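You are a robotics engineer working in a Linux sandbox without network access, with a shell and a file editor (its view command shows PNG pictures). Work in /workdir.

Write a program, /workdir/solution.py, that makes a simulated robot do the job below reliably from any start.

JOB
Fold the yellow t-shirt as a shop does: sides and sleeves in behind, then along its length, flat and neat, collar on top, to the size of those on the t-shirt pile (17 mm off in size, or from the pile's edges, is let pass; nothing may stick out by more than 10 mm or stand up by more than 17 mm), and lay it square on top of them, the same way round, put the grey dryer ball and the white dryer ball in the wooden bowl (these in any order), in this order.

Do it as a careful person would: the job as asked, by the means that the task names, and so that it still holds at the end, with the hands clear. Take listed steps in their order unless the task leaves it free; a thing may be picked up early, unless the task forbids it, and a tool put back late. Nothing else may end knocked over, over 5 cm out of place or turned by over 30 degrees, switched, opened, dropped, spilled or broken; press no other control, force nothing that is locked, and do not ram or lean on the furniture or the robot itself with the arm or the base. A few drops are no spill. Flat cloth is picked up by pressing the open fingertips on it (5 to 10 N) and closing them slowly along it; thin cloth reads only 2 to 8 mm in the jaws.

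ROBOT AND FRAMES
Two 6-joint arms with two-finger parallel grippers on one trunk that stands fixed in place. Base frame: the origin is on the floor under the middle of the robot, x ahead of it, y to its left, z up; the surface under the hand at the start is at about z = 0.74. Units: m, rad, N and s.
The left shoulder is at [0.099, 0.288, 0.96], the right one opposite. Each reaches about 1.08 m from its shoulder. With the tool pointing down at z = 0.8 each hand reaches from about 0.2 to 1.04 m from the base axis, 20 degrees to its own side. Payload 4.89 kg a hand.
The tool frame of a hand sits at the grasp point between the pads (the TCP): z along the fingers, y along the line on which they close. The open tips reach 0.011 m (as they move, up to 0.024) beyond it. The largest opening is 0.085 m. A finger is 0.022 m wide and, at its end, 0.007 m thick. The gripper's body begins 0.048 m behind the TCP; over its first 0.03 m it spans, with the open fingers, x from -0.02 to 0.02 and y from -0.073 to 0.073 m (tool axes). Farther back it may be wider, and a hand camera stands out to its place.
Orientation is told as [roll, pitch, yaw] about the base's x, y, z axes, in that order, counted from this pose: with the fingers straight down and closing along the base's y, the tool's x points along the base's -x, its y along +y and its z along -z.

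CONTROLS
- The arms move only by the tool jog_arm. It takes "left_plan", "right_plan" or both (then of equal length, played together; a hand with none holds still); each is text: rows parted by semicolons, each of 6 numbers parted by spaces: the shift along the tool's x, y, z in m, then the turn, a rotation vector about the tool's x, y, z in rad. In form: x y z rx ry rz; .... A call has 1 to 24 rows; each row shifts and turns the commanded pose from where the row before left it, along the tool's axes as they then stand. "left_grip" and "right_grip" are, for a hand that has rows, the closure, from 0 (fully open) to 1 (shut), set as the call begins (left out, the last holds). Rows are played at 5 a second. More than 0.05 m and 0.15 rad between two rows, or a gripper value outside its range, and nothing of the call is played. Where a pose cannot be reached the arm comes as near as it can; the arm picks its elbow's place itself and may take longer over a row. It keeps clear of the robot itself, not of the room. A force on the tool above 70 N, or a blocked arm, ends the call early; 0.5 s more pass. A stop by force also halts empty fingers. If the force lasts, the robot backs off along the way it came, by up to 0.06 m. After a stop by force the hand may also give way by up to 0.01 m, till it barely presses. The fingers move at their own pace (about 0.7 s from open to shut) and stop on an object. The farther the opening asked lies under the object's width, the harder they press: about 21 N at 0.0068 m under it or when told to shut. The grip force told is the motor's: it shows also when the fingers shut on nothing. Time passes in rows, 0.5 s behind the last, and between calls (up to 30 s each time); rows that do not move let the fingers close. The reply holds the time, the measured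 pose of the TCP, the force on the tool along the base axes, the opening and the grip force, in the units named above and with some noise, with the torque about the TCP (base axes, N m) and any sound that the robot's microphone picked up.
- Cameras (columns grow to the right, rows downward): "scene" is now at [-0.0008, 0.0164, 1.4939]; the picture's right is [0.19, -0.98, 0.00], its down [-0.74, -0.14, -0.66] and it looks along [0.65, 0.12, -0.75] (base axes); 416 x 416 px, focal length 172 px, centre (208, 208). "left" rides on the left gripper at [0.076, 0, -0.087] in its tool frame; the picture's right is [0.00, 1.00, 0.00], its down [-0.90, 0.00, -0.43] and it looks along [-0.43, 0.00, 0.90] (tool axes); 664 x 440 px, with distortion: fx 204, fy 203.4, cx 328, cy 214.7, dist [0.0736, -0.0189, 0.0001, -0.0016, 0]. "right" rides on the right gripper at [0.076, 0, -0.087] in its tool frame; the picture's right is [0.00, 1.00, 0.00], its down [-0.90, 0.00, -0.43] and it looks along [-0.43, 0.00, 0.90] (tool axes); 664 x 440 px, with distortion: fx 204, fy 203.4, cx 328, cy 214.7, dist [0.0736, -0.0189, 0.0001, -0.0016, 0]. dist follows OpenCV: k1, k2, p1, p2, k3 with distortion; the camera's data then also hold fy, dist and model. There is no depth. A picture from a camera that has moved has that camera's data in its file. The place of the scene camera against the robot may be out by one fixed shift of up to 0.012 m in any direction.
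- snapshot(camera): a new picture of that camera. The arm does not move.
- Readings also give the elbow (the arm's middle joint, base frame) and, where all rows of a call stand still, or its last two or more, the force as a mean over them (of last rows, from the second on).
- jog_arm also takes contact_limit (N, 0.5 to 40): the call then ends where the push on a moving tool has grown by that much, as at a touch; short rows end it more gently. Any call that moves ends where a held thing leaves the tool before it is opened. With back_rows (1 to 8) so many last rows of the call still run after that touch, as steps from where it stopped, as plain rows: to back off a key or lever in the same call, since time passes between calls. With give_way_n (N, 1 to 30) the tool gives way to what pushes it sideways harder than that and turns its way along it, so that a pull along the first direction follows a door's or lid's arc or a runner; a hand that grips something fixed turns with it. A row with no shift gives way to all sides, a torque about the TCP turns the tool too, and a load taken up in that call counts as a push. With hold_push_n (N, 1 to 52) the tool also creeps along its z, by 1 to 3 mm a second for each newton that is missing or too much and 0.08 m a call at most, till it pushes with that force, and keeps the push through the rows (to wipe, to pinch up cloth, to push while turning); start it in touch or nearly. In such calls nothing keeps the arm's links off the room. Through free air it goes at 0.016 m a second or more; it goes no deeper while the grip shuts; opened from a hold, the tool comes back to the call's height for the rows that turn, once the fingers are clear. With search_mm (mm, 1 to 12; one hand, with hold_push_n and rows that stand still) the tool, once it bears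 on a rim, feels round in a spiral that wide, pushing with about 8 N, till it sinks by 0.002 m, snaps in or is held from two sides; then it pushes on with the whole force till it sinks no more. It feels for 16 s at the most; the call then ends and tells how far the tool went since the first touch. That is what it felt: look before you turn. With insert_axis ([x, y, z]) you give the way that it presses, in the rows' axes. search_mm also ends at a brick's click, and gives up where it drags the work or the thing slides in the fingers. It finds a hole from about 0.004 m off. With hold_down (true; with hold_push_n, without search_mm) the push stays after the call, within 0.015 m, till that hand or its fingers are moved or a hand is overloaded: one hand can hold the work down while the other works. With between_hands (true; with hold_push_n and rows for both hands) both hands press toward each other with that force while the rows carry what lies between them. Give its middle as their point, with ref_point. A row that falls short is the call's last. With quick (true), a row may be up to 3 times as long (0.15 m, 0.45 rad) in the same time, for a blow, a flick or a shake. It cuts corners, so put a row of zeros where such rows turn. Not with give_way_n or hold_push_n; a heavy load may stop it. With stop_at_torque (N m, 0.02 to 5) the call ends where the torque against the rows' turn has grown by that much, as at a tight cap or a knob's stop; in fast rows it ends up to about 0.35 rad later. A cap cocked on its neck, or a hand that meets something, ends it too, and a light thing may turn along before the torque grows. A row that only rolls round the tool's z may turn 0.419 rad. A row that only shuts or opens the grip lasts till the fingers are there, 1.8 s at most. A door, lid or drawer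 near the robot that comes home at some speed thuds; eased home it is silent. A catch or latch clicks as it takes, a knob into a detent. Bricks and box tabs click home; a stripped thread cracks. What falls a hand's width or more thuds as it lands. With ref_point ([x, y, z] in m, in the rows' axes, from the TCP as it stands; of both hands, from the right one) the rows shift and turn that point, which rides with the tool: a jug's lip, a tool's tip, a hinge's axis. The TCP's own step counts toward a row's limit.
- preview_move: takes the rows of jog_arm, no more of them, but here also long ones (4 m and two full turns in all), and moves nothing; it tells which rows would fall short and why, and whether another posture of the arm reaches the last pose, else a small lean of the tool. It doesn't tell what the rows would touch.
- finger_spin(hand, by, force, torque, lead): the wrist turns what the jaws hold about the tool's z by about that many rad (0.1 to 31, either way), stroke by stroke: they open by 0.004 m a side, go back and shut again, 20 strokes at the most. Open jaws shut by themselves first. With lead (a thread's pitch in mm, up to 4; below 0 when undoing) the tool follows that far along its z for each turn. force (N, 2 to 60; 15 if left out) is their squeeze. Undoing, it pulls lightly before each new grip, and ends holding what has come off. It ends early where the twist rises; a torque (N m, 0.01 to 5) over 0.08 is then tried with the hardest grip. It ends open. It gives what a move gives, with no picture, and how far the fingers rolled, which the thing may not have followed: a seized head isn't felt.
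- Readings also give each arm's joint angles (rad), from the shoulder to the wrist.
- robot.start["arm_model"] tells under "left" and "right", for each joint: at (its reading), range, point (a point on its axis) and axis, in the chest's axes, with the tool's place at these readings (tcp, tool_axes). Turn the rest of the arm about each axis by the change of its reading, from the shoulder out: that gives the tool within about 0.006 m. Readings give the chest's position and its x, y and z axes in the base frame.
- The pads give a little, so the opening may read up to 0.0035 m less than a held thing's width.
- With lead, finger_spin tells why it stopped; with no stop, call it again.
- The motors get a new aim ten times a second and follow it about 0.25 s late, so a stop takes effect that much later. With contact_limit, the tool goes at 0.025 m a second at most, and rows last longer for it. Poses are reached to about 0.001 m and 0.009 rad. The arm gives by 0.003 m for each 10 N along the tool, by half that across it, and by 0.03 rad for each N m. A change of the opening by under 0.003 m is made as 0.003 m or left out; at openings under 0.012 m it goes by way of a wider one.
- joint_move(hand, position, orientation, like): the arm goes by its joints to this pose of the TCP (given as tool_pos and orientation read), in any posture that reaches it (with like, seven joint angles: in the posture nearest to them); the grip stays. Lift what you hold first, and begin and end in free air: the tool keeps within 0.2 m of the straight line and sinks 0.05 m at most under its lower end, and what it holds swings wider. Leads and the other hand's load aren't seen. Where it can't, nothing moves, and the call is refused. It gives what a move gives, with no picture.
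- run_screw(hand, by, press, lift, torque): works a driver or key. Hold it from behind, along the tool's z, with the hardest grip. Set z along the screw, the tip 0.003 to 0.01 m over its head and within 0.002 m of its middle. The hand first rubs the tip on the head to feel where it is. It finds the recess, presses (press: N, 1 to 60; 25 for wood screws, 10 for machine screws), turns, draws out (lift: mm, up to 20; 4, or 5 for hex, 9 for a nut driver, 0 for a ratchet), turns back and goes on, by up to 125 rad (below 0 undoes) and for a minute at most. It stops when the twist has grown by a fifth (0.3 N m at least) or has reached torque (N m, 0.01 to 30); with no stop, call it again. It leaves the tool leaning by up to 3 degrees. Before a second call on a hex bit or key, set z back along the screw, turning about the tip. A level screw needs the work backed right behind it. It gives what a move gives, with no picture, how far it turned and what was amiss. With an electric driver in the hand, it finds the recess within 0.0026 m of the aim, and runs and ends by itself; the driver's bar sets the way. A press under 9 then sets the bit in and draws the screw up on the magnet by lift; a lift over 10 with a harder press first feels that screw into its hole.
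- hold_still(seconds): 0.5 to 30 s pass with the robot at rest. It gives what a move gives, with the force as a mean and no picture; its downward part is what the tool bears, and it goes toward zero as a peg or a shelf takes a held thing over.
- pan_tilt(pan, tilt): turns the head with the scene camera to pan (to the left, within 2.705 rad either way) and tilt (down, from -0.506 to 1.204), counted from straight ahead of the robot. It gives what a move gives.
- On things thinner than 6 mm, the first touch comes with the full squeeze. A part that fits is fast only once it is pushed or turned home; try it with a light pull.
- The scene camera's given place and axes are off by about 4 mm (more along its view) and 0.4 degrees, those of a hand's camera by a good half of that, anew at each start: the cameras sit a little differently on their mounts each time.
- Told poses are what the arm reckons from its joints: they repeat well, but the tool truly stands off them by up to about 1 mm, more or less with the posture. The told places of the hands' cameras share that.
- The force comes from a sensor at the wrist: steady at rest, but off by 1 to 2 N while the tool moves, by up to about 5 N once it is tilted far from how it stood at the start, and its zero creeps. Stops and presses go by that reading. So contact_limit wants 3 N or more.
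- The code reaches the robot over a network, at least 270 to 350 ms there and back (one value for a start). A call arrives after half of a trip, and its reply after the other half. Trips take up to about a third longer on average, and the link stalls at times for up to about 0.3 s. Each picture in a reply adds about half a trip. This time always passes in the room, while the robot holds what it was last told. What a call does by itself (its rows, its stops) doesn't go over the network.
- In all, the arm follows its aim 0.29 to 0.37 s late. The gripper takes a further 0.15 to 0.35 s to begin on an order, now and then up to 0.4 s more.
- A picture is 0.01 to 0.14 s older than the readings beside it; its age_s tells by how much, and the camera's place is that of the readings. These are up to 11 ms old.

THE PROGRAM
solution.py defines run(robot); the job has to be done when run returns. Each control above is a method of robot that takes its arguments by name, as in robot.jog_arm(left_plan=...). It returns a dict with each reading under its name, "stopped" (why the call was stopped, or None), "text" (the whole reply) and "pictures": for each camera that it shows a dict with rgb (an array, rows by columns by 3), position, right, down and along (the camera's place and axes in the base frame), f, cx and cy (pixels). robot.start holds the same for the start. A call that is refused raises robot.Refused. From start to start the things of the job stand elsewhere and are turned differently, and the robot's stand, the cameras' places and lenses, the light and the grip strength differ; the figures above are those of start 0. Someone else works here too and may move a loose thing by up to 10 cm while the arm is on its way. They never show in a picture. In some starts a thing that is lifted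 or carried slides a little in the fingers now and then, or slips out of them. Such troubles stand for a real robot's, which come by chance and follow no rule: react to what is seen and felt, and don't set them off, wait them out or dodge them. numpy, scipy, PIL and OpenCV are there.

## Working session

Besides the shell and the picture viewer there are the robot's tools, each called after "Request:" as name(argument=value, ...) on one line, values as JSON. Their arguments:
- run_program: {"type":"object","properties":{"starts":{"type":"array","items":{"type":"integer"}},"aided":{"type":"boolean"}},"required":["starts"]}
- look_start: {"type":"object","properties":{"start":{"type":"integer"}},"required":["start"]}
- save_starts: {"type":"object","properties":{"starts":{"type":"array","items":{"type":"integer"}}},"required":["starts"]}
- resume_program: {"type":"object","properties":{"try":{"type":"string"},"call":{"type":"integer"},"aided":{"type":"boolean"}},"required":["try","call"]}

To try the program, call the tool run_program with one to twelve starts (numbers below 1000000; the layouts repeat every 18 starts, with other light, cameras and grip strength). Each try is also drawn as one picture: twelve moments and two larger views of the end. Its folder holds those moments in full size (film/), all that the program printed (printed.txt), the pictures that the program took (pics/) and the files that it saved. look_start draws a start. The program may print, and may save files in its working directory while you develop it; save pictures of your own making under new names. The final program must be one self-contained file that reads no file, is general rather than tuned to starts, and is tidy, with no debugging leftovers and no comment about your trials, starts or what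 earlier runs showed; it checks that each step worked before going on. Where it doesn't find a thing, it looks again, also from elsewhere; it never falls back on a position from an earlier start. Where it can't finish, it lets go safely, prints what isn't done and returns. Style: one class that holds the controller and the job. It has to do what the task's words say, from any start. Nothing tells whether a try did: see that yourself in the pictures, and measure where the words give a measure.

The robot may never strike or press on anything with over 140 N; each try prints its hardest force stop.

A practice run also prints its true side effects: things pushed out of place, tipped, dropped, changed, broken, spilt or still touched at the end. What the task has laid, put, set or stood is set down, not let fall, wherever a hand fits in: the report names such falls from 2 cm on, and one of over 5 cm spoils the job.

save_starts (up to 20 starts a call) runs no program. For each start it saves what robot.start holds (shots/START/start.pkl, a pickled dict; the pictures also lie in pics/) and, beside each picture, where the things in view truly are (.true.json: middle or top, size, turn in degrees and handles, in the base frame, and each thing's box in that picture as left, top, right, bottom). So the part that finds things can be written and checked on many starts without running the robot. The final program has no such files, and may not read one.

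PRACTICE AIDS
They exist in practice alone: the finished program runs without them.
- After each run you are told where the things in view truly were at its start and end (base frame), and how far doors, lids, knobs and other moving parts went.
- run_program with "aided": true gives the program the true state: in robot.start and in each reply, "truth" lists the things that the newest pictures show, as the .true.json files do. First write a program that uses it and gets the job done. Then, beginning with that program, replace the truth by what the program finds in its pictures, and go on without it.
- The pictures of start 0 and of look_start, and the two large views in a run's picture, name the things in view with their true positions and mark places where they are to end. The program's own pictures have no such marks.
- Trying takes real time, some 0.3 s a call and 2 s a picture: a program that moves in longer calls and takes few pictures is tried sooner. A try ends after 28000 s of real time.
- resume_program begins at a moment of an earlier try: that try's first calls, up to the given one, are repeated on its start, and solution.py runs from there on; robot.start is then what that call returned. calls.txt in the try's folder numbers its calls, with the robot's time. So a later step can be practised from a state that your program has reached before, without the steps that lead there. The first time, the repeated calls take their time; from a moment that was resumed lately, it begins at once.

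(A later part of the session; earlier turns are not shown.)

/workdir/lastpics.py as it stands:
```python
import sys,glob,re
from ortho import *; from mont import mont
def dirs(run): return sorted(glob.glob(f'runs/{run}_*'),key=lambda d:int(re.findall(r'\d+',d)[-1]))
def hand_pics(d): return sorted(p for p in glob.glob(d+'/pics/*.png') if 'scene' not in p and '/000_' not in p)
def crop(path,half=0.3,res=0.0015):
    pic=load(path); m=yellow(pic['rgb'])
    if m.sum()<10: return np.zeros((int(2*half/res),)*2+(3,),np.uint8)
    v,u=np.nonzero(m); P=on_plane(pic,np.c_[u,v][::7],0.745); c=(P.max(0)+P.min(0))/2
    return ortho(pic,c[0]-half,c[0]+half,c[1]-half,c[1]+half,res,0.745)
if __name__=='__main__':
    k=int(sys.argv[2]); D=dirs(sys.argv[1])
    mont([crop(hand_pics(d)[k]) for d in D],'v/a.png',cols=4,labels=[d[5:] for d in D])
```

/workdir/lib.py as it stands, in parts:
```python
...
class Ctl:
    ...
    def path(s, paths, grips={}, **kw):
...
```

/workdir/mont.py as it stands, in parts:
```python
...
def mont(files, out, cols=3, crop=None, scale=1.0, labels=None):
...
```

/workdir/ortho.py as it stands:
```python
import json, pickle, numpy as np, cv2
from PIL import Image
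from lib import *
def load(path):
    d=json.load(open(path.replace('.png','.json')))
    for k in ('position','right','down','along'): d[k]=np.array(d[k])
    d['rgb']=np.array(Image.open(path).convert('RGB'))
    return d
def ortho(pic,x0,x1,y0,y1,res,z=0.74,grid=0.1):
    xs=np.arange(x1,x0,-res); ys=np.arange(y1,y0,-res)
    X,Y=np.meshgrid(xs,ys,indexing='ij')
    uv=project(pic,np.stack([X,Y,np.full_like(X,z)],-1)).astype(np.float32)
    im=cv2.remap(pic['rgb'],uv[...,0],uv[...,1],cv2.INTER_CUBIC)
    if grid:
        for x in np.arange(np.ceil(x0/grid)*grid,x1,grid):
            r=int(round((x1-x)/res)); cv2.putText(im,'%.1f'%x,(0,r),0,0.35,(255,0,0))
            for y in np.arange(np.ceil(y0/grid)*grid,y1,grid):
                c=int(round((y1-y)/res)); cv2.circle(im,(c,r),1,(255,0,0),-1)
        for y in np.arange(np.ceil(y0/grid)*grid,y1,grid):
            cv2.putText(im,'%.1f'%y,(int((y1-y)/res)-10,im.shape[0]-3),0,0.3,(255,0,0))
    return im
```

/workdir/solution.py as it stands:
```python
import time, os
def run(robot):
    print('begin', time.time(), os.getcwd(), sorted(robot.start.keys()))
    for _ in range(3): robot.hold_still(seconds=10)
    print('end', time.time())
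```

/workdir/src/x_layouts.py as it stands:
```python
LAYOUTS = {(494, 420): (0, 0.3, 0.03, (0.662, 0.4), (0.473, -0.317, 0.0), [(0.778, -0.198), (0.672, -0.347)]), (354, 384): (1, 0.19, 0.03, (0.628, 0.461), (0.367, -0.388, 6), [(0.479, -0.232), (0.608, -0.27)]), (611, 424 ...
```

```bash
cd /workdir; python3 - <<'E'
from lastpics import *
F=['shots/7/pics/000_scene.png','shots/13/pics/000_scene.png','shots/3/pics/000_scene.png','shots/7/pics/000_left.png','shots/13/pics/000_left.png','shots/3/pics/000_left.png']
ims=[load(f)['rgb'] for f in F]
ims=[cv2.resize(i,None,fx=1.5,fy=1.5) if i.shape[1]<500 else i for i in ims]
mont(ims,'v/a.png',cols=3,labels=F)
E
cat lib.py ortho.py | head -70; python3 -c "
import sys; sys.path.insert(0,'/workdir/src')
from x_layouts import *
for v in LAYOUTS.values(): print(v)"
```

```text
import time
import numpy as np, cv2
from scipy.spatial.transform import Rotation as Rot, Slerp
R0 = np.diag([-1.0, 1.0, -1.0])
def rpy(r=0, p=0, y=0):
    return Rot.from_euler('xyz', [r, p, y]).as_matrix() @ R0
class Ctl:
    def __init__(s, robot):
        s.r = robot; s.last = robot.start
    def pose(s, h):
        return np.array(s.last[h+'_tool_pos'], float), rpy(*s.last[h+'_orientation'])
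    def show(s, tag=''):
        L = s.last
        print(tag, 't', L['time_s'], L['stopped'], *[f"| {h[0]} {L[h+'_tool_pos']} {L[h+'_orientation']} F{L[h+'_wrist_force']} w{L[h+'_grip_width']} f{L[h+'_finger_force']}" for h in ('left','right')])
    def path(s, paths, grips={}, **kw):
        n = len(next(iter(paths.values())))
        for a in range(0, n, 24):
            args = dict(kw)
            for h, P in paths.items():
                p, R = s.pose(h) if a == 0 else P[a-1]
                rows = []
                for q, Q in P[a:a+24]:
                    rows.append(' '.join('%.5f' % v for v in np.r_[R.T @ (q-p), Rot.from_matrix(R.T @ Q).as_rotvec()]))
                    p, R = q, Q
                args[h+'_plan'] = '; '.join(rows)
                if h in grips: args[h+'_grip'] = grips[h]
            s.last = s.r.jog_arm(**args)
            if s.last['stopped']: break
        return s.last
    def go(s, goals, step=0.045, turn=0.14, grips={}, nmin=1, **kw):
        n = nmin; seg = {}
        for h, (q, Q) in goals.items():
            p, R = s.pose(h)
            q = p if q is None else np.array(q, float); Q = R if Q is None else Q
            rv = Rot.from_matrix(R.T @ Q).as_rotvec()
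            seg[h] = p, R, q, rv
            n = max(n, int(np.ceil(np.linalg.norm(q-p)/step)), int(np.ceil(np.linalg.norm(rv)/turn)))
        return s.path({h: [(p+(q-p)*k/n, R @ Rot.from_rotvec(rv*k/n).as_matrix()) for k in range(1, n+1)] for h, (p, R, q, rv) in seg.items()}, grips, **kw)
    def snap(s, cam):
        s.shot = s.r.snapshot(camera=cam)
        return s.shot['pictures'][cam]
def project(pic, P):
    d = np.asarray(P, float) - pic['position']
    z = d @ pic['along']; zz = np.maximum(z, 1e-3)
    x = d @ pic['right'] / zz; y = d @ pic['down'] / zz
    r2 = x*x + y*y
    ok = (z > 0.01)
    if pic.get('dist') is not None:
        k1, k2, p1, p2, k3 = pic['dist']
        ok &= r2 < 4.2
        g = 1 + k1*r2 + k2*r2**2 + k3*r2**3
        x, y = x*g + 2*p1*x*y + p2*(r2+2*x*x), y*g + p1*(r2+2*y*y) + 2*p2*x*y
    u = np.where(ok, x*pic['f'] + pic['cx'] - 0.5, -1e4); v = np.where(ok, y*pic.get('fy', pic['f']) + pic['cy'] - 0.5, -1e4)
    return np.stack([u, v], -1)
def rays(pic, uv):
    uv = np.asarray(uv, float).reshape(-1, 2) + 0.5
    K = np.array([[pic['f'], 0, pic['cx']], [0, pic.get('fy', pic['f']), pic['cy']], [0, 0, 1]])
    D = np.asarray(pic['dist'], float) if pic.get('dist') is not None else np.zeros(5)
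    n = cv2.undistortPointsIter(uv[:, None], K, D, None, None, (3, 30, 1e-6))[:, 0]
    return n[:, :1]*pic['right'] + n[:, 1:]*pic['down'] + np.asarray(pic['along'])
def on_plane(pic, uv, z):
    d = rays(pic, uv); o = np.asarray(pic['position'])
    return o + d*((z-o[2])/d[:, 2:])
def yellow(rgb):
    h = cv2.cvtColor(cv2.GaussianBlur(rgb, (0, 0), 0.8), cv2.COLOR_RGB2HSV)
    m = ((h[..., 0] >= 20) & (h[..., 0] <= 36) & (h[..., 1] > 110) & (h[..., 2] > 50)).astype(np.uint8)
    m = cv2.morphologyEx(m, cv2.MORPH_OPEN, np.ones((3, 3), np.uint8))
    n, lab, st, _ = cv2.connectedComponentsWithStats(m)
    if n < 2: return m*0
    return (lab == 1+np.argmax(st[1:, 4])).astype(np.uint8)
(0, 0.3, 0.03, (0.662, 0.4), (0.473, -0.317, 0.0), [(0.778, -0.198), (0.672, -0.347)])
(1, 0.19, 0.03, (0.628, 0.461), (0.367, -0.388, 6), [(0.479, -0.232), (0.608, -0.27)])
(2, 0.44, -0.02, (0.843, 0.452), (0.606, -0.427, 6.0), [(0.925, -0.195), (0.864, -0.4)])
(3, 0.19, -0.07, (0.542, 0.274), (0.379, -0.399, 2.0), [(0.693, -0.32), (0.641, -0.406)])
(4, 0.4, -0.08, (0.796, 0.45), (0.574, -0.441, -4.0), [(0.782, -0.323), (0.837, -0.48)])
(5, 0.48, 0.08, (0.896, 0.532), (0.65, -0.3, 0), [(0.928, -0.128), (0.901, -0.276)])
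(6, 0.19, 0.03, (0.592, 0.304), (0.358, -0.367, 4.0), [(0.597, -0.302), (0.677, -0.347)])
(7, 0.24, -0.42, (0.577, 0.045), (0.419, -0.775, 12.0), [(0.721, -0.731), (0.624, -0.74)])
(8, 0.3, 0.02, (0.662, 0.345), (0.464, -0.299, 10.0), [(0.763, -0.246), (0.696, -0.382)])
(9, 0.45, -0.07, (0.843, 0.313), (0.62, -0.427, -9.0), [(0.948, -0.212), (0.889, -0.429)])
(10, 0.4, -0.07, (0.784, 0.364), (0.563, -0.463, -2.0), [(0.855, -0.326), (0.767, -0.392)])
(11, 0.4, -0.03, (0.744, 0.371), (0.576, -0.378, 0.0), [(0.875, -0.294), (0.771, -0.487)])
(12, 0.29, 0.03, (0.694, 0.431), (0.456, -0.371, 0.0), [(0.694, -0.265), (0.758, -0.379)])
(13, 0.45, -0.42, (0.851, 0.019), (0.62, -0.8, 0), [(0.812, -0.723), (0.809, -0.824)])
(14, 0.44, -0.01, (0.839, 0.501), (0.623, -0.435, -4.0), [(0.788, -0.236), (0.906, -0.439)])
(15, 0.29, 0.03, (0.678, 0.358), (0.457, -0.317, 1.0), [(0.725, -0.271), (0.676, -0.406)])
(16, 0.35, 0.06, (0.742, 0.362), (0.516, -0.314, 0.0), [(0.84, -0.097), (0.728, -0.309)])
(17, 0.54, 0.0, (0.96, 0.426), (0.723, -0.332, -3.0), [(0.923, -0.341), (0.916, -0.441)])
```

View /workdir/v/a.png

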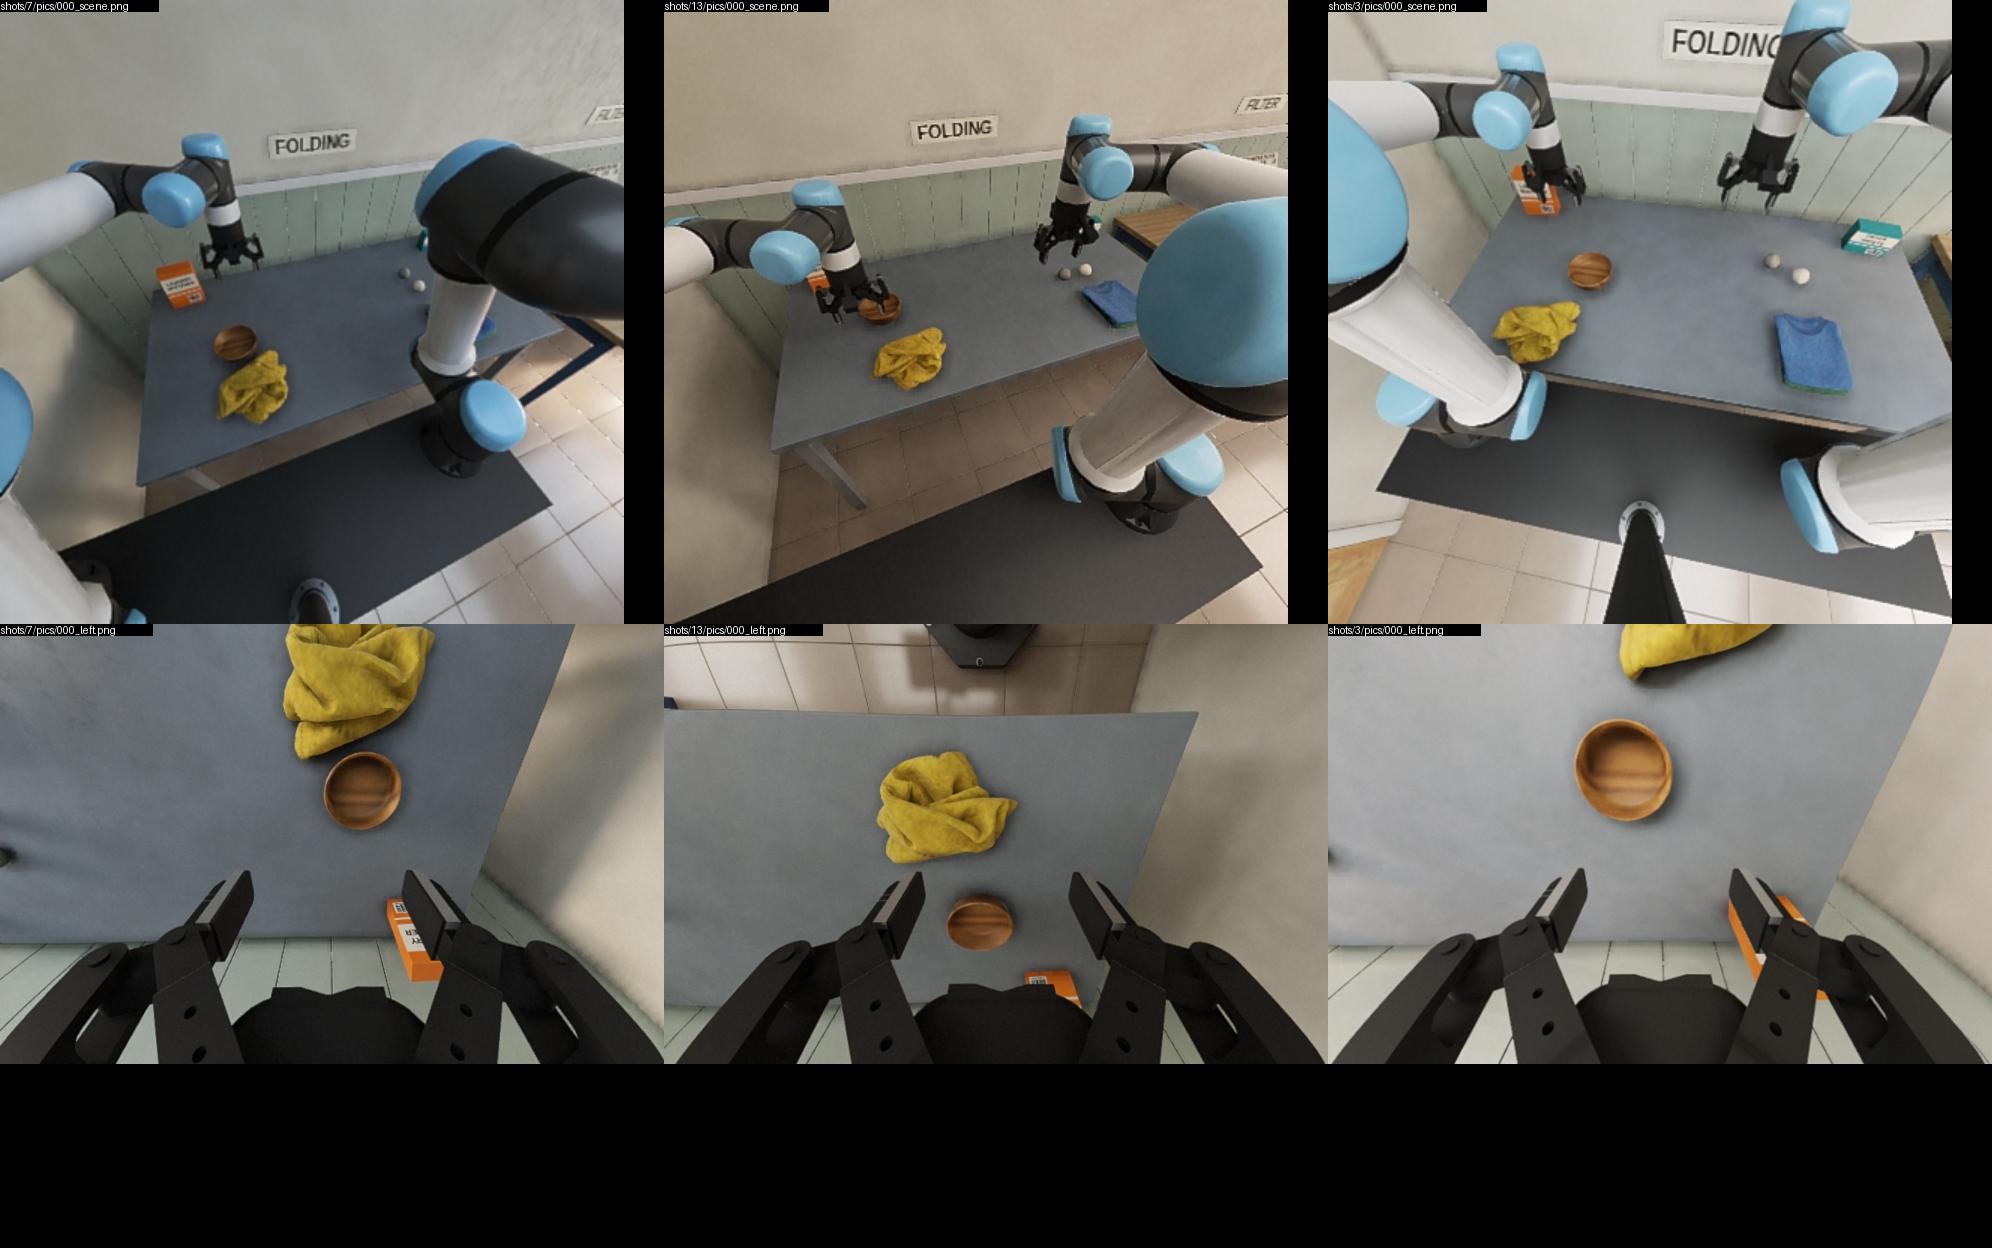

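```bash
cd /workdir; ls; cat build.sh; wc -l src/*; cat src/a_head.py
```

```text
arm.py
body.py
build.sh
cal.py
chk.py
dbg.py
dbg2.py
dbg3.py
endpics.py
fitdev.py
hue.py
lastpics.py
layouts.py
lg.sh
lib.py
mock.py
mont.py
ortho.py
pics
runs
shots
solution.py
src
stages.py
start0
stereo.py
v
cat src/a_head.py src/b_control.py src/c_cloth.py src/d_exp.py src/x_layouts.py src/y_exp.py > solution.py
  111 src/a_head.py
  298 src/b_control.py
  199 src/c_cloth.py
  188 src/d_exp.py
   33 src/p_probe.py
    2 src/x_layouts.py
   72 src/y_exp.py
  903 total
"""Fold the yellow t-shirt, lay it on the pile, and put the two dryer balls in the bowl."""
import itertools
from collections import namedtuple
from types import SimpleNamespace

import cv2
import numpy as np
from scipy.spatial import cKDTree
from scipy.spatial.transform import Rotation

HANDS = ('left', 'right')
UP = np.array([0.0, 0.0, 1.0])
AHEAD, LEFT = np.array([1.0, 0.0]), np.array([0.0, 1.0])
TOOL_DOWN = np.diag([-1.0, 1.0, -1.0])
TIP = 0.024             # the shut fingertips lie this far beyond the TCP
JAW = 0.085             # largest opening
GATHER = 0.04           # opening with which cloth is pinched up
CELL = 0.0015           # pixel size of the top views

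# One half of the flat shirt's outline, as (across from the middle, up from the hem).
HEM, ARMPIT, CUFF_LOW, CUFF_TOP = (0.156, 0.0), (0.157, 0.272), (0.203, 0.268), (0.247, 0.350)
SHOULDER, NECK_POINT = (0.135, 0.408), (0.052, 0.452)
HALF_PATTERN = np.array([HEM, ARMPIT, CUFF_LOW, CUFF_TOP, SHOULDER, (0.066, 0.438), NECK_POINT, (0.028, 0.436)])


def dot(a, b):
    return (a * b).sum(-1)


def norm(v):
    return np.linalg.norm(v, axis=-1)


def unit(v):
    v = np.asarray(v, float)
    return v / np.maximum(norm(v), 1e-9)[..., None]


def left_of(v):
    """A plane vector turned a quarter turn anticlockwise."""
    return np.stack([-v[..., 1], v[..., 0]], -1)


def angle_of(v):
    return np.arctan2(v[..., 1], v[..., 0])


def heading(angle):
    return np.stack([np.cos(angle), np.sin(angle)], -1)


def wrapped(angle, period=2 * np.pi):
    return (angle + period / 2) % period - period / 2


def resampled(loop, step):
    """Evenly spaced points round a closed polygon, anticlockwise, and their outward normals."""
    loop = np.asarray(loop, float)
    if dot(left_of(loop), np.roll(loop, -1, 0)).sum() < 0:
        loop = loop[::-1]
    loop = np.vstack([loop, loop[:1]])
    run = np.r_[0, np.cumsum(norm(np.diff(loop, axis=0)))]
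    at = np.linspace(0, run[-1], max(int(run[-1] / step), 8), endpoint=False)
    points = np.c_[np.interp(at, run, loop[:, 0]), np.interp(at, run, loop[:, 1])]
    return points, -left_of(unit(np.roll(points, -2, 0) - np.roll(points, 2, 0)))


def capsule_gap(first, second):
    """Least distance between two sets of capsules (one end, other end, radius), for each pose."""
    p, d = first[0][:, :, None], (first[1] - first[0])[:, :, None]
    q, e = second[0][:, None], (second[1] - second[0])[:, None]
    r = p - q
    a, b, c, f, g = dot(d, d) + 1e-9, dot(d, e), dot(d, r), dot(e, r), dot(e, e) + 1e-9
    s = np.clip((b * f - c * g) / np.maximum(a * g - b * b, 1e-12), 0, 1)
    t = np.clip((b * s + f) / g, 0, 1)
    s = np.clip((b * t - c) / a, 0, 1)
    return (norm(r + s[..., None] * d - t[..., None] * e) - first[2][:, None] - second[2]).min((1, 2))


def project(picture, points):
    """Pixel places of points in a picture; far outside it for those the lens cannot show."""
    offset = np.asarray(points, float) - picture['position']
    depth = offset @ picture['along']
    x, y = (offset @ picture[axis] / np.maximum(depth, 1e-3) for axis in ('right', 'down'))
    r2 = x * x + y * y
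    k1, k2, p1, p2, k3 = picture['dist'] if picture.get('dist') is not None else np.zeros(5)
    gain = 1 + r2 * (k1 + r2 * (k2 + r2 * k3))
    column = (x * gain + 2 * p1 * x * y + p2 * (r2 + 2 * x * x)) * picture['f'] + picture['cx'] - 0.5
    row = (y * gain + p1 * (r2 + 2 * y * y) + 2 * p2 * x * y) * picture.get('fy', picture['f']) + picture['cy'] - 0.5
    return np.where(((depth > 0.01) & (r2 < 4.2))[..., None], np.stack([column, row], -1), -1e4)


# A hand's pose is (x, y, height of the fingertips' lowest corner, yaw, lean x, lean y); the lean
# points to the side to which the wrist is tipped and is as long as the angle.
LEANS = np.vstack([np.zeros((1, 2))] + [size * heading(np.arange(12) * np.pi / 6)
                                        for size in (0.12, 0.25, 0.4, 0.55, 0.7, 0.85, 1.0, 1.2, 1.4)])
# A straight move: goals by hand, length of a row, the fingers' opening, still rows at its end,
# and whether the goals must be met as given or may be leant to bring them within reach.
Leg = namedtuple('Leg', 'goals step opening rest exact', defaults=(0, False))
# A pinch: where, the line on which the fingers close, the hand's lean, and its shift while closing.
Pinch = namedtuple('Pinch', 'point across lean slide', defaults=(np.zeros(2), np.zeros(2)))
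# A station of pinched cloth: a point for each pinch, height over the table, turn and lean since the
# pinch, and then as for a leg.
Station = namedtuple('Station', 'points height turn lean step opening rest',
                     defaults=(0.0, np.zeros(2), 0.045, 0.0, 0))
# Something on the table: a box with rounded sides.
Thing = namedtuple('Thing', 'middle axis half radius top')


class Halted(Exception):
    """A step could not be carried out."""
```

```bash
cd /workdir; cat src/b_control.py
```

```text
class ShirtJob:
    """Drives both arms and their cameras, and does the job with them."""

    def __init__(self, robot):
        self.robot, self.reply = robot, robot.start
        self.table = 0.74
        self.things = {}
        self.arms = {hand: self.read_arm(hand) for hand in HANDS}
        self.opening = dict.fromkeys(HANDS, JAW)
        self.aim, self.frame = dict.fromkeys(HANDS, np.zeros(6)), {}
        self.take_measured_poses()
        self.pattern, self.pattern_normals = resampled(np.vstack([HALF_PATTERN, HALF_PATTERN[::-1] * [-1, 1]]), 0.003)
        grid = np.stack(np.meshgrid(np.arange(-120, 121), np.arange(-45, 196), indexing='ij'), -1) * 0.004
        self.nearest_in_pattern = cKDTree(self.pattern).query(grid)[1]

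    # ---- Model of the arms ----

    def read_arm(self, hand):
        """Link lengths of an arm, and the place and axes of its camera in the tool frame."""
        start = self.robot.start
        model, picture = start['arm_model'][hand], start['pictures'][hand]
        point, axis = np.add(model['point'], start['chest position']), np.array(model['axis'])
        tcp, axes = self.measured_frame(hand)
        return SimpleNamespace(
            base=point[0], offset=(point[6] - point[0]) @ axis[1], link=abs((point[6] - point[5]) @ axis[5]),
            upper=norm(np.cross(point[3] - point[1], axis[1])), fore=norm(np.cross(point[4] - point[3], axis[1])),
            tool=abs((np.add(model['tcp'], start['chest position']) - point[5]) @ axis[6]),
            camera=(picture['position'] - tcp) @ axes,
            camera_axes=np.array([picture[name] for name in ('right', 'down', 'along')]) @ axes)

    @staticmethod
    def finger_drop(axes, opening):
        """How far the fingertips' lowest corner lies below the TCP."""
        length = np.interp(opening, [0.025, 0.042, 0.059, JAW], [TIP, 0.022, 0.019, 0.0107])
        return np.abs(axes[..., 2, :]) @ [0.011, opening / 2 + 0.007, length]

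    def frames(self, poses, opening):
        """TCP positions and tool axes of poses."""
        poses = np.atleast_2d(poses)
        lean = Rotation.from_rotvec(np.c_[left_of(poses[:, 4:]), np.zeros(len(poses))])
        axes = (lean * Rotation.from_rotvec(poses[:, 3:4] * UP)).as_matrix() @ TOOL_DOWN
        return np.c_[poses[:, :2] - TIP * axes[:, :2, 2], poses[:, 2] + self.finger_drop(axes, opening)], axes

    def measured_frame(self, hand):
        axes = Rotation.from_euler('xyz', self.reply[hand + '_orientation']).as_matrix() @ TOOL_DOWN
        return np.array(self.reply[hand + '_tool_pos'], float), axes

    def take_measured_poses(self):
        for hand in HANDS:
            tcp, axes = self.frame[hand] = self.measured_frame(hand)
            lean = -unit(axes[:2, 2]) * np.arccos(min(-axes[2, 2], 1.0))
            yaw = angle_of(Rotation.from_rotvec([*left_of(-lean), 0]).apply(-axes[:, 0]))
            yaw = self.aim[hand][3] + wrapped(yaw - self.aim[hand][3])
            self.aim[hand] = np.r_[tcp[:2] + TIP * axes[:2, 2], tcp[2] - self.finger_drop(axes, self.opening[hand]),
                                   yaw, lean]

    def posture(self, hand, poses, opening):
        """For each pose: the least margin to the arm's limits and the room, and the arm's capsules."""
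        arm, poses = self.arms[hand], np.atleast_2d(poses)
        tcp, axes = self.frames(poses, opening)
        x, y, z = axes.transpose(2, 0, 1)
        wrist = tcp - arm.tool * z
        out = (wrist - arm.base)[:, :2]
        swing = angle_of(out) - np.arcsin(arm.offset / np.maximum(norm(out), abs(arm.offset) + 1e-6))
        along = np.c_[heading(swing), np.zeros(len(poses))]
        beside = np.cross(UP, along)
        link = unit(np.cross(z, beside))
        knee = wrist - arm.link * link
        fore_end = knee - arm.offset * beside
        far, high = dot(fore_end - arm.base, along), fore_end[:, 2] - arm.base[2]
        span = np.hypot(far, high)
        lift = np.arctan2(high, far) + np.arccos(
            np.clip((arm.upper ** 2 + span ** 2 - arm.fore ** 2) / (2 * arm.upper * span), -1, 1))
        elbow = arm.base + arm.upper * (np.cos(lift)[:, None] * along + np.sin(lift)[:, None] * UP)
        roll = np.arctan2(dot(np.cross(link, x), z), -dot(link, x))
        inner, base = arm.offset * beside, np.broadcast_to(arm.base, tcp.shape)
        capsules = (
            np.stack([wrist - 0.02 * z, tcp - 0.05 * z, tcp - 0.065 * z - 0.05 * y, tcp - 0.095 * z, knee,
                      fore_end - 0.15 * inner, elbow, elbow, base + inner, base - 0.15 * UP], 1),
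            np.stack([tcp - 0.11 * z, tcp + 0.01 * z, tcp - 0.065 * z + 0.05 * y, tcp + 0.08 * x - 0.095 * z, wrist,
                      knee, fore_end, elbow + 1.2 * inner, elbow + inner, base], 1),
            np.array([0.048, 0.025, 0.025, 0.03, 0.048, 0.048, 0.05, 0.065, 0.065, 0.075]))
        own_hand, shoulder = ([capsules[0][:, part], capsules[1][:, part], capsules[2][part]] for part in (slice(5), slice(8, 10)))
        stand = norm(np.maximum(own_hand[1][..., ::2] - [0.17, 0.80], 0)) - own_hand[2]
        margins = [arm.upper + arm.fore - span - 0.012, capsule_gap(own_hand, shoulder) - 0.025, stand.min(1) - 0.015,
                   0.1 * (2.85 - np.abs(roll)), 2.0 - np.abs(poses[:, 3] - swing - roll),
                   0.1 * (0.9 - np.abs(dot(z, beside))), 1.6 - norm(poses[:, 4:]),
                   self.room_margin(tcp, axes, opening, np.stack([wrist, knee, fore_end], 1))]
        return np.min(margins, 0), capsules

    def room_margin(self, tcp, axes, opening, joints):
        """How far a hand and its wrist joints stay off the table and the things on it."""
        quarter = np.array([[0.011, opening / 2 + 0.007, TIP], [0.011, opening / 2 + 0.018, -0.015],
                            [0.02, 0.052 + opening / 4, -0.048], [0.03, 0.072, -0.078], [0.04, 0.04, -0.12]])
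        hull = np.vstack([(quarter[:, None] * [[1, 1, 1], [1, -1, 1], [-1, 1, 1], [-1, -1, 1]]).reshape(-1, 3),
                          [[0.1, 0.025, -0.07], [0.1, -0.025, -0.07]]])
        points = np.concatenate([tcp[:, None] + hull @ axes.transpose(0, 2, 1), joints], 1)
        above = np.r_[np.full(8, -0.03), np.full(14, 0.005), np.full(3, 0.06)]
        aside = np.r_[np.zeros(22), np.full(3, 0.06)]
        margin = points[..., 2] - self.table - above
        for thing in self.things.values():
            offset = (points[..., :2] - thing.middle) @ np.array([thing.axis, left_of(thing.axis)]).T
            distance = norm(np.maximum(np.abs(offset) - thing.half, 0)) - thing.radius
            margin = np.minimum(margin, np.maximum(distance - aside, points[..., 2] - thing.top - above))
        return margin.min(1)

    # ---- Planning ----

    def settle(self, wanted, before, opening, leant=None, leans=None):
        """The least further leans that make the wanted poses possible for both arms at once."""
        options = []
        for hand in HANDS:
            extra = np.zeros((1, 2)) if hand not in wanted else leans[hand] if leans else LEANS
            poses = wanted.get(hand, before[hand]) + np.c_[np.zeros((len(extra), 4)), extra]
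            margin, capsules = self.posture(hand, poses, opening)
            cost = dot(extra, extra) + (0.5 * norm(extra - leant[hand]) ** 2 if leant and hand in wanted else 0)
            options.append((poses, np.where((margin > 0.004) | (hand not in wanted), cost, np.inf), capsules))
        (left, left_cost, left_parts), (right, right_cost, right_parts) = options
        total = left_cost[:, None] + right_cost
        order = np.argsort(total, axis=None)[:min(np.isfinite(total).sum(), 2500)]
        for batch in np.split(order, [1, 40, 300, 1000]):
            i, j = np.unravel_index(batch, total.shape)
            apart = capsule_gap((left_parts[0][i], left_parts[1][i], left_parts[2]),
                                (right_parts[0][j], right_parts[1][j], right_parts[2])) > 0.02
            if apart.any():
                i, j = i[apart][0], j[apart][0]
                return {'left': left[i], 'right': right[j]}, total[i, j]
        return None, np.inf

    def plan(self, legs, start):
        """Rows of poses for each leg, and a cost for the leaning they need; (None, inf) if impossible."""
        now, wanted, leant = dict(start), dict(start), dict.fromkeys(HANDS, np.zeros(2))
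        planned, cost = [], 0.0
        for leg in legs:
            change = {hand: goal - wanted[hand] for hand, goal in leg.goals.items()}
            parts = int(max(norm(c[:3]) + 0.15 * norm(c[3:]) for c in change.values()) / 0.12) + 1
            keys = [now]
            for part in range(1, parts + 1):
                on_way = {hand: wanted[hand] + change[hand] * part / parts for hand in change}
                if leg.exact and part == parts:
                    key = {**now, **on_way}
                else:
                    key, extra = self.settle(on_way, now, leg.opening, leant)
                    if key is None:
                        return None, np.inf
                    cost += extra / parts
                leant.update({hand: (key[hand] - on_way[hand])[4:] for hand in change})
                keys.append(key)
            wanted.update(leg.goals)
            now = keys[-1]
            rows = self.rows_through(keys, leg)
            if not self.is_clear(rows, leg, keys[0]):
                return None, np.inf
            planned.append((rows, leg.opening))
        return planned, cost

    @staticmethod
    def rows_through(keys, leg):
        """Evenly timed poses along a line of key poses, for the hands that the leg moves."""
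        lines = {hand: np.array([key[hand] for key in keys]) for hand in leg.goals}
        turn_per_row = np.clip(3 * leg.step, 0.13, 0.38)
        steps = [np.diff(line, axis=0) for line in lines.values()]
        times = np.max([np.maximum(norm(s[:, :3]) / leg.step, norm(s[:, 3:]) / turn_per_row) for s in steps], 0)
        times = np.r_[0, np.cumsum(times + 1e-6)]
        count = int(np.ceil(times[-1]))
        at = np.r_[np.arange(1, count + 1) / count, np.ones(leg.rest)] * times[-1]
        return {hand: np.stack([np.interp(at, times, column) for column in line.T], 1) for hand, line in lines.items()}

    def is_clear(self, rows, leg, start):
        """Whether rows keep within the limits, or at least get no worse than the pose they begin at."""
        count = len(next(iter(rows.values())))
        capsules = []
        for hand in HANDS:
            poses = np.vstack([start[hand], rows.get(hand, np.tile(start[hand], (count, 1)))])
            margin, parts = self.posture(hand, poses, leg.opening)
            if margin[1:].min() < min(-0.006, margin[0] - 0.002):
                return False
            capsules.append(parts)
        gaps = capsule_gap(*capsules)
        return gaps[1:].min() >= min(0.008, gaps[0] - 0.002)

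    def parked(self, hand, places):
        """A wanted pose on the hand's own side of some places, out of the other's way and view."""
        side, places = np.sign(self.arms[hand].base[1]), np.atleast_2d(places)
        return np.array([np.clip(places[:, 0].min(), 0.45, 0.6), side * np.clip((side * places[:, 1]).max() + 0.5, 0.15, 0.65),
                         self.table + 0.25, 0, 0, 0])

    def route(self, goals, opening):
        """A plan that takes the hands through free air to these poses, or None."""
        def raised(poses):
            return {hand: np.r_[pose[:2], max(pose[2], self.table + 0.2), pose[3:]] for hand, pose in poses.items()}

        def legs(*stops):
            return [Leg(stop, 0.12, opening, 0, all(stop[hand] is goals.get(hand) for hand in stop)) for stop in stops]

        home = {hand: np.r_[0.5, self.arms[hand].base[1], self.table + 0.3, 0, 0, 0] for hand in goals}
        ways = [legs(goals), legs(raised({hand: self.aim[hand] for hand in goals}), raised(goals), goals)]
        for order in itertools.permutations(goals):
            ways.append(legs(*[{hand: goals[hand]} for hand in order]))
        ways.append(legs(home, raised(goals), goals))
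        for order in itertools.permutations(goals):
            ways.append(legs(home, *[stop for hand in order for stop in (raised({hand: goals[hand]}), {hand: goals[hand]})]))
        return next(filter(None, (self.plan(way, self.aim)[0] for way in ways)), None)

    # ---- Moving ----

    def play(self, planned, **options):
        """Play planned legs, as few calls as the rows and openings allow. Raises Halted at a stop."""
        for opening, group in itertools.groupby(planned, key=lambda leg: leg[1]):
            group = [rows for rows, _ in group]
            lines = {hand: [self.aim[hand]] for hand in HANDS if any(hand in rows for rows in group)}
            for rows in group:
                count = len(next(iter(rows.values())))
                for hand, line in lines.items():
                    line.extend(rows.get(hand, [line[-1]] * count))
            total = len(next(iter(lines.values()))) - 1
            for chunk in np.array_split(np.arange(1, total + 1), -(-total // 24)):
                self.jog({hand: np.array(line)[chunk] for hand, line in lines.items()}, opening, options)

    def jog(self, rows, opening, options):
        arguments = dict(options)
        for hand, poses in rows.items():
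            tcp, axes = self.frames(poses, opening)
            tcp, axes = np.vstack([self.frame[hand][0], tcp]), np.concatenate([self.frame[hand][1][None], axes])
            back = axes[:-1].transpose(0, 2, 1)
            shifts = (back @ np.diff(tcp, axis=0)[..., None])[..., 0]
            turns = Rotation.from_matrix(back @ axes[1:]).as_rotvec()
            arguments[hand + '_plan'] = '; '.join(' '.join('%.5f' % v for v in row) for row in np.c_[shifts, turns])
            if norm(shifts).max() > 0.0495 or norm(turns).max() > 0.149:
                arguments['quick'] = True
            if opening != self.opening[hand]:
                arguments[hand + '_grip'] = self.closure(opening)
            self.aim[hand], self.frame[hand], self.opening[hand] = poses[-1], (tcp[-1], axes[-1]), opening
        self.reply = self.robot.jog_arm(**arguments)
        if self.reply['stopped'] or 'short by' in self.reply['text']:
            self.take_measured_poses()
            raise Halted(self.reply['stopped'] or 'a pose was out of reach')

    @staticmethod
    def closure(opening):
        return float(np.clip(1 - opening / JAW, 0, 1))

    def shift(self, hands, by, step, opening, rest=0, **options):
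        """Move hands straight by a shift (one for all, or one for each hand), as they are turned."""
        goals = {hand: self.aim[hand] + np.r_[by[hand] if isinstance(by, dict) else by, 0, 0, 0] for hand in hands}
        self.play([(self.rows_through([self.aim, goals], Leg(goals, step, opening, rest)), opening)], **options)

    def push_up(self, hand):
        return self.reply[hand + '_wrist_force'][2]

    # ---- Looking ----

    def view_poses(self, hand, region):
        """Poses from which a hand's camera sees all points of a region clear of its fingers, best first."""
        arm = self.arms[hand]
        middle = np.r_[(region.min(0) + region.max(0)) / 2, self.table]
        turns = np.array([np.r_[yaw, lean] for yaw in np.arange(-8, 9) * np.pi / 8 for lean in LEANS[:61]])
        tcp, axes = self.frames(np.c_[np.zeros((len(turns), 3)), turns], JAW)
        camera_axes = arm.camera_axes @ axes.transpose(0, 2, 1)
        sight = unit(camera_axes[:, 2] - 0.33 * camera_axes[:, 1])
        found = []
        for distance in np.arange(0.24, 0.72, 0.04):
            camera = middle - distance * sight
            seen = (np.c_[region, np.full(len(region), self.table)] - camera[:, None]) @ camera_axes.transpose(0, 2, 1)
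            across, down = seen[..., 0] / seen[..., 2], seen[..., 1] / seen[..., 2]
            good = ((np.abs(across) < 1.2) & (down > -0.96) & (down < 0.13) & (seen[..., 2] > 0)).all(1)
            poses = np.c_[camera - axes @ arm.camera - tcp, turns]
            cost = distance + 0.8 * norm(sight[:, :2]) ** 2 + 0.03 * np.abs(turns[:, 0] - self.aim[hand][3])
            found.append(np.c_[poses, cost][good & (poses[:, 2] > self.table + 0.12)])
        found = np.vstack(found)
        found = found[np.argsort(found[:, 6])[:1500]]
        return found[self.posture(hand, found[:, :6], JAW)[0] > 0.01] if len(found) else found

    def look(self, region, hand=None):
        """Take a picture of a region of the table, with the other hand out of the way."""
        region = cv2.convexHull(np.float32(region))[:, 0].astype(float)
        middle = region.mean(0)
        options = [(option[6] + 0.3 * ((h == 'left') != (middle[1] > 0.2)), h, option[:6])
                   for h in ([hand] if hand else HANDS) for option in self.view_poses(h, region)[:40:4]]
        for _, hand, pose in sorted(options, key=lambda option: option[0]):
            other = HANDS[hand == 'left']
            goals = self.settle({other: self.parked(other, middle)}, {**self.aim, hand: pose}, JAW)[0]
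            way = goals and self.route(goals, JAW)
            if way:
                self.play(way + self.plan([Leg(goals, 0.1, JAW, 0, True)], goals)[0])
                return self.robot.snapshot(camera=hand)['pictures'][hand]
        raise Halted('no camera can be brought over the place')

    def top_view(self, picture, middle, half, height):
        """A picture as seen from above on a level over the table (rows along x, columns along y),
        which of its pixels are clear of the fingers, and the place of its first pixel."""
        steps = np.arange(-int(half / CELL), int(half / CELL) + 1) * CELL
        grid = np.stack(np.meshgrid(middle[0] + steps, middle[1] + steps, [self.table + height], indexing='ij'), -1)[:, :, 0]
        column, row = project(picture, grid).astype(np.float32).transpose(2, 0, 1)
        clear = (column > 0) & (column < picture['rgb'].shape[1] - 1) & (row > 0) & (row < picture['cy'] + 0.16 * picture['f'])
        return cv2.remap(picture['rgb'], column, row, cv2.INTER_LINEAR), clear, grid[0, 0, :2]
```

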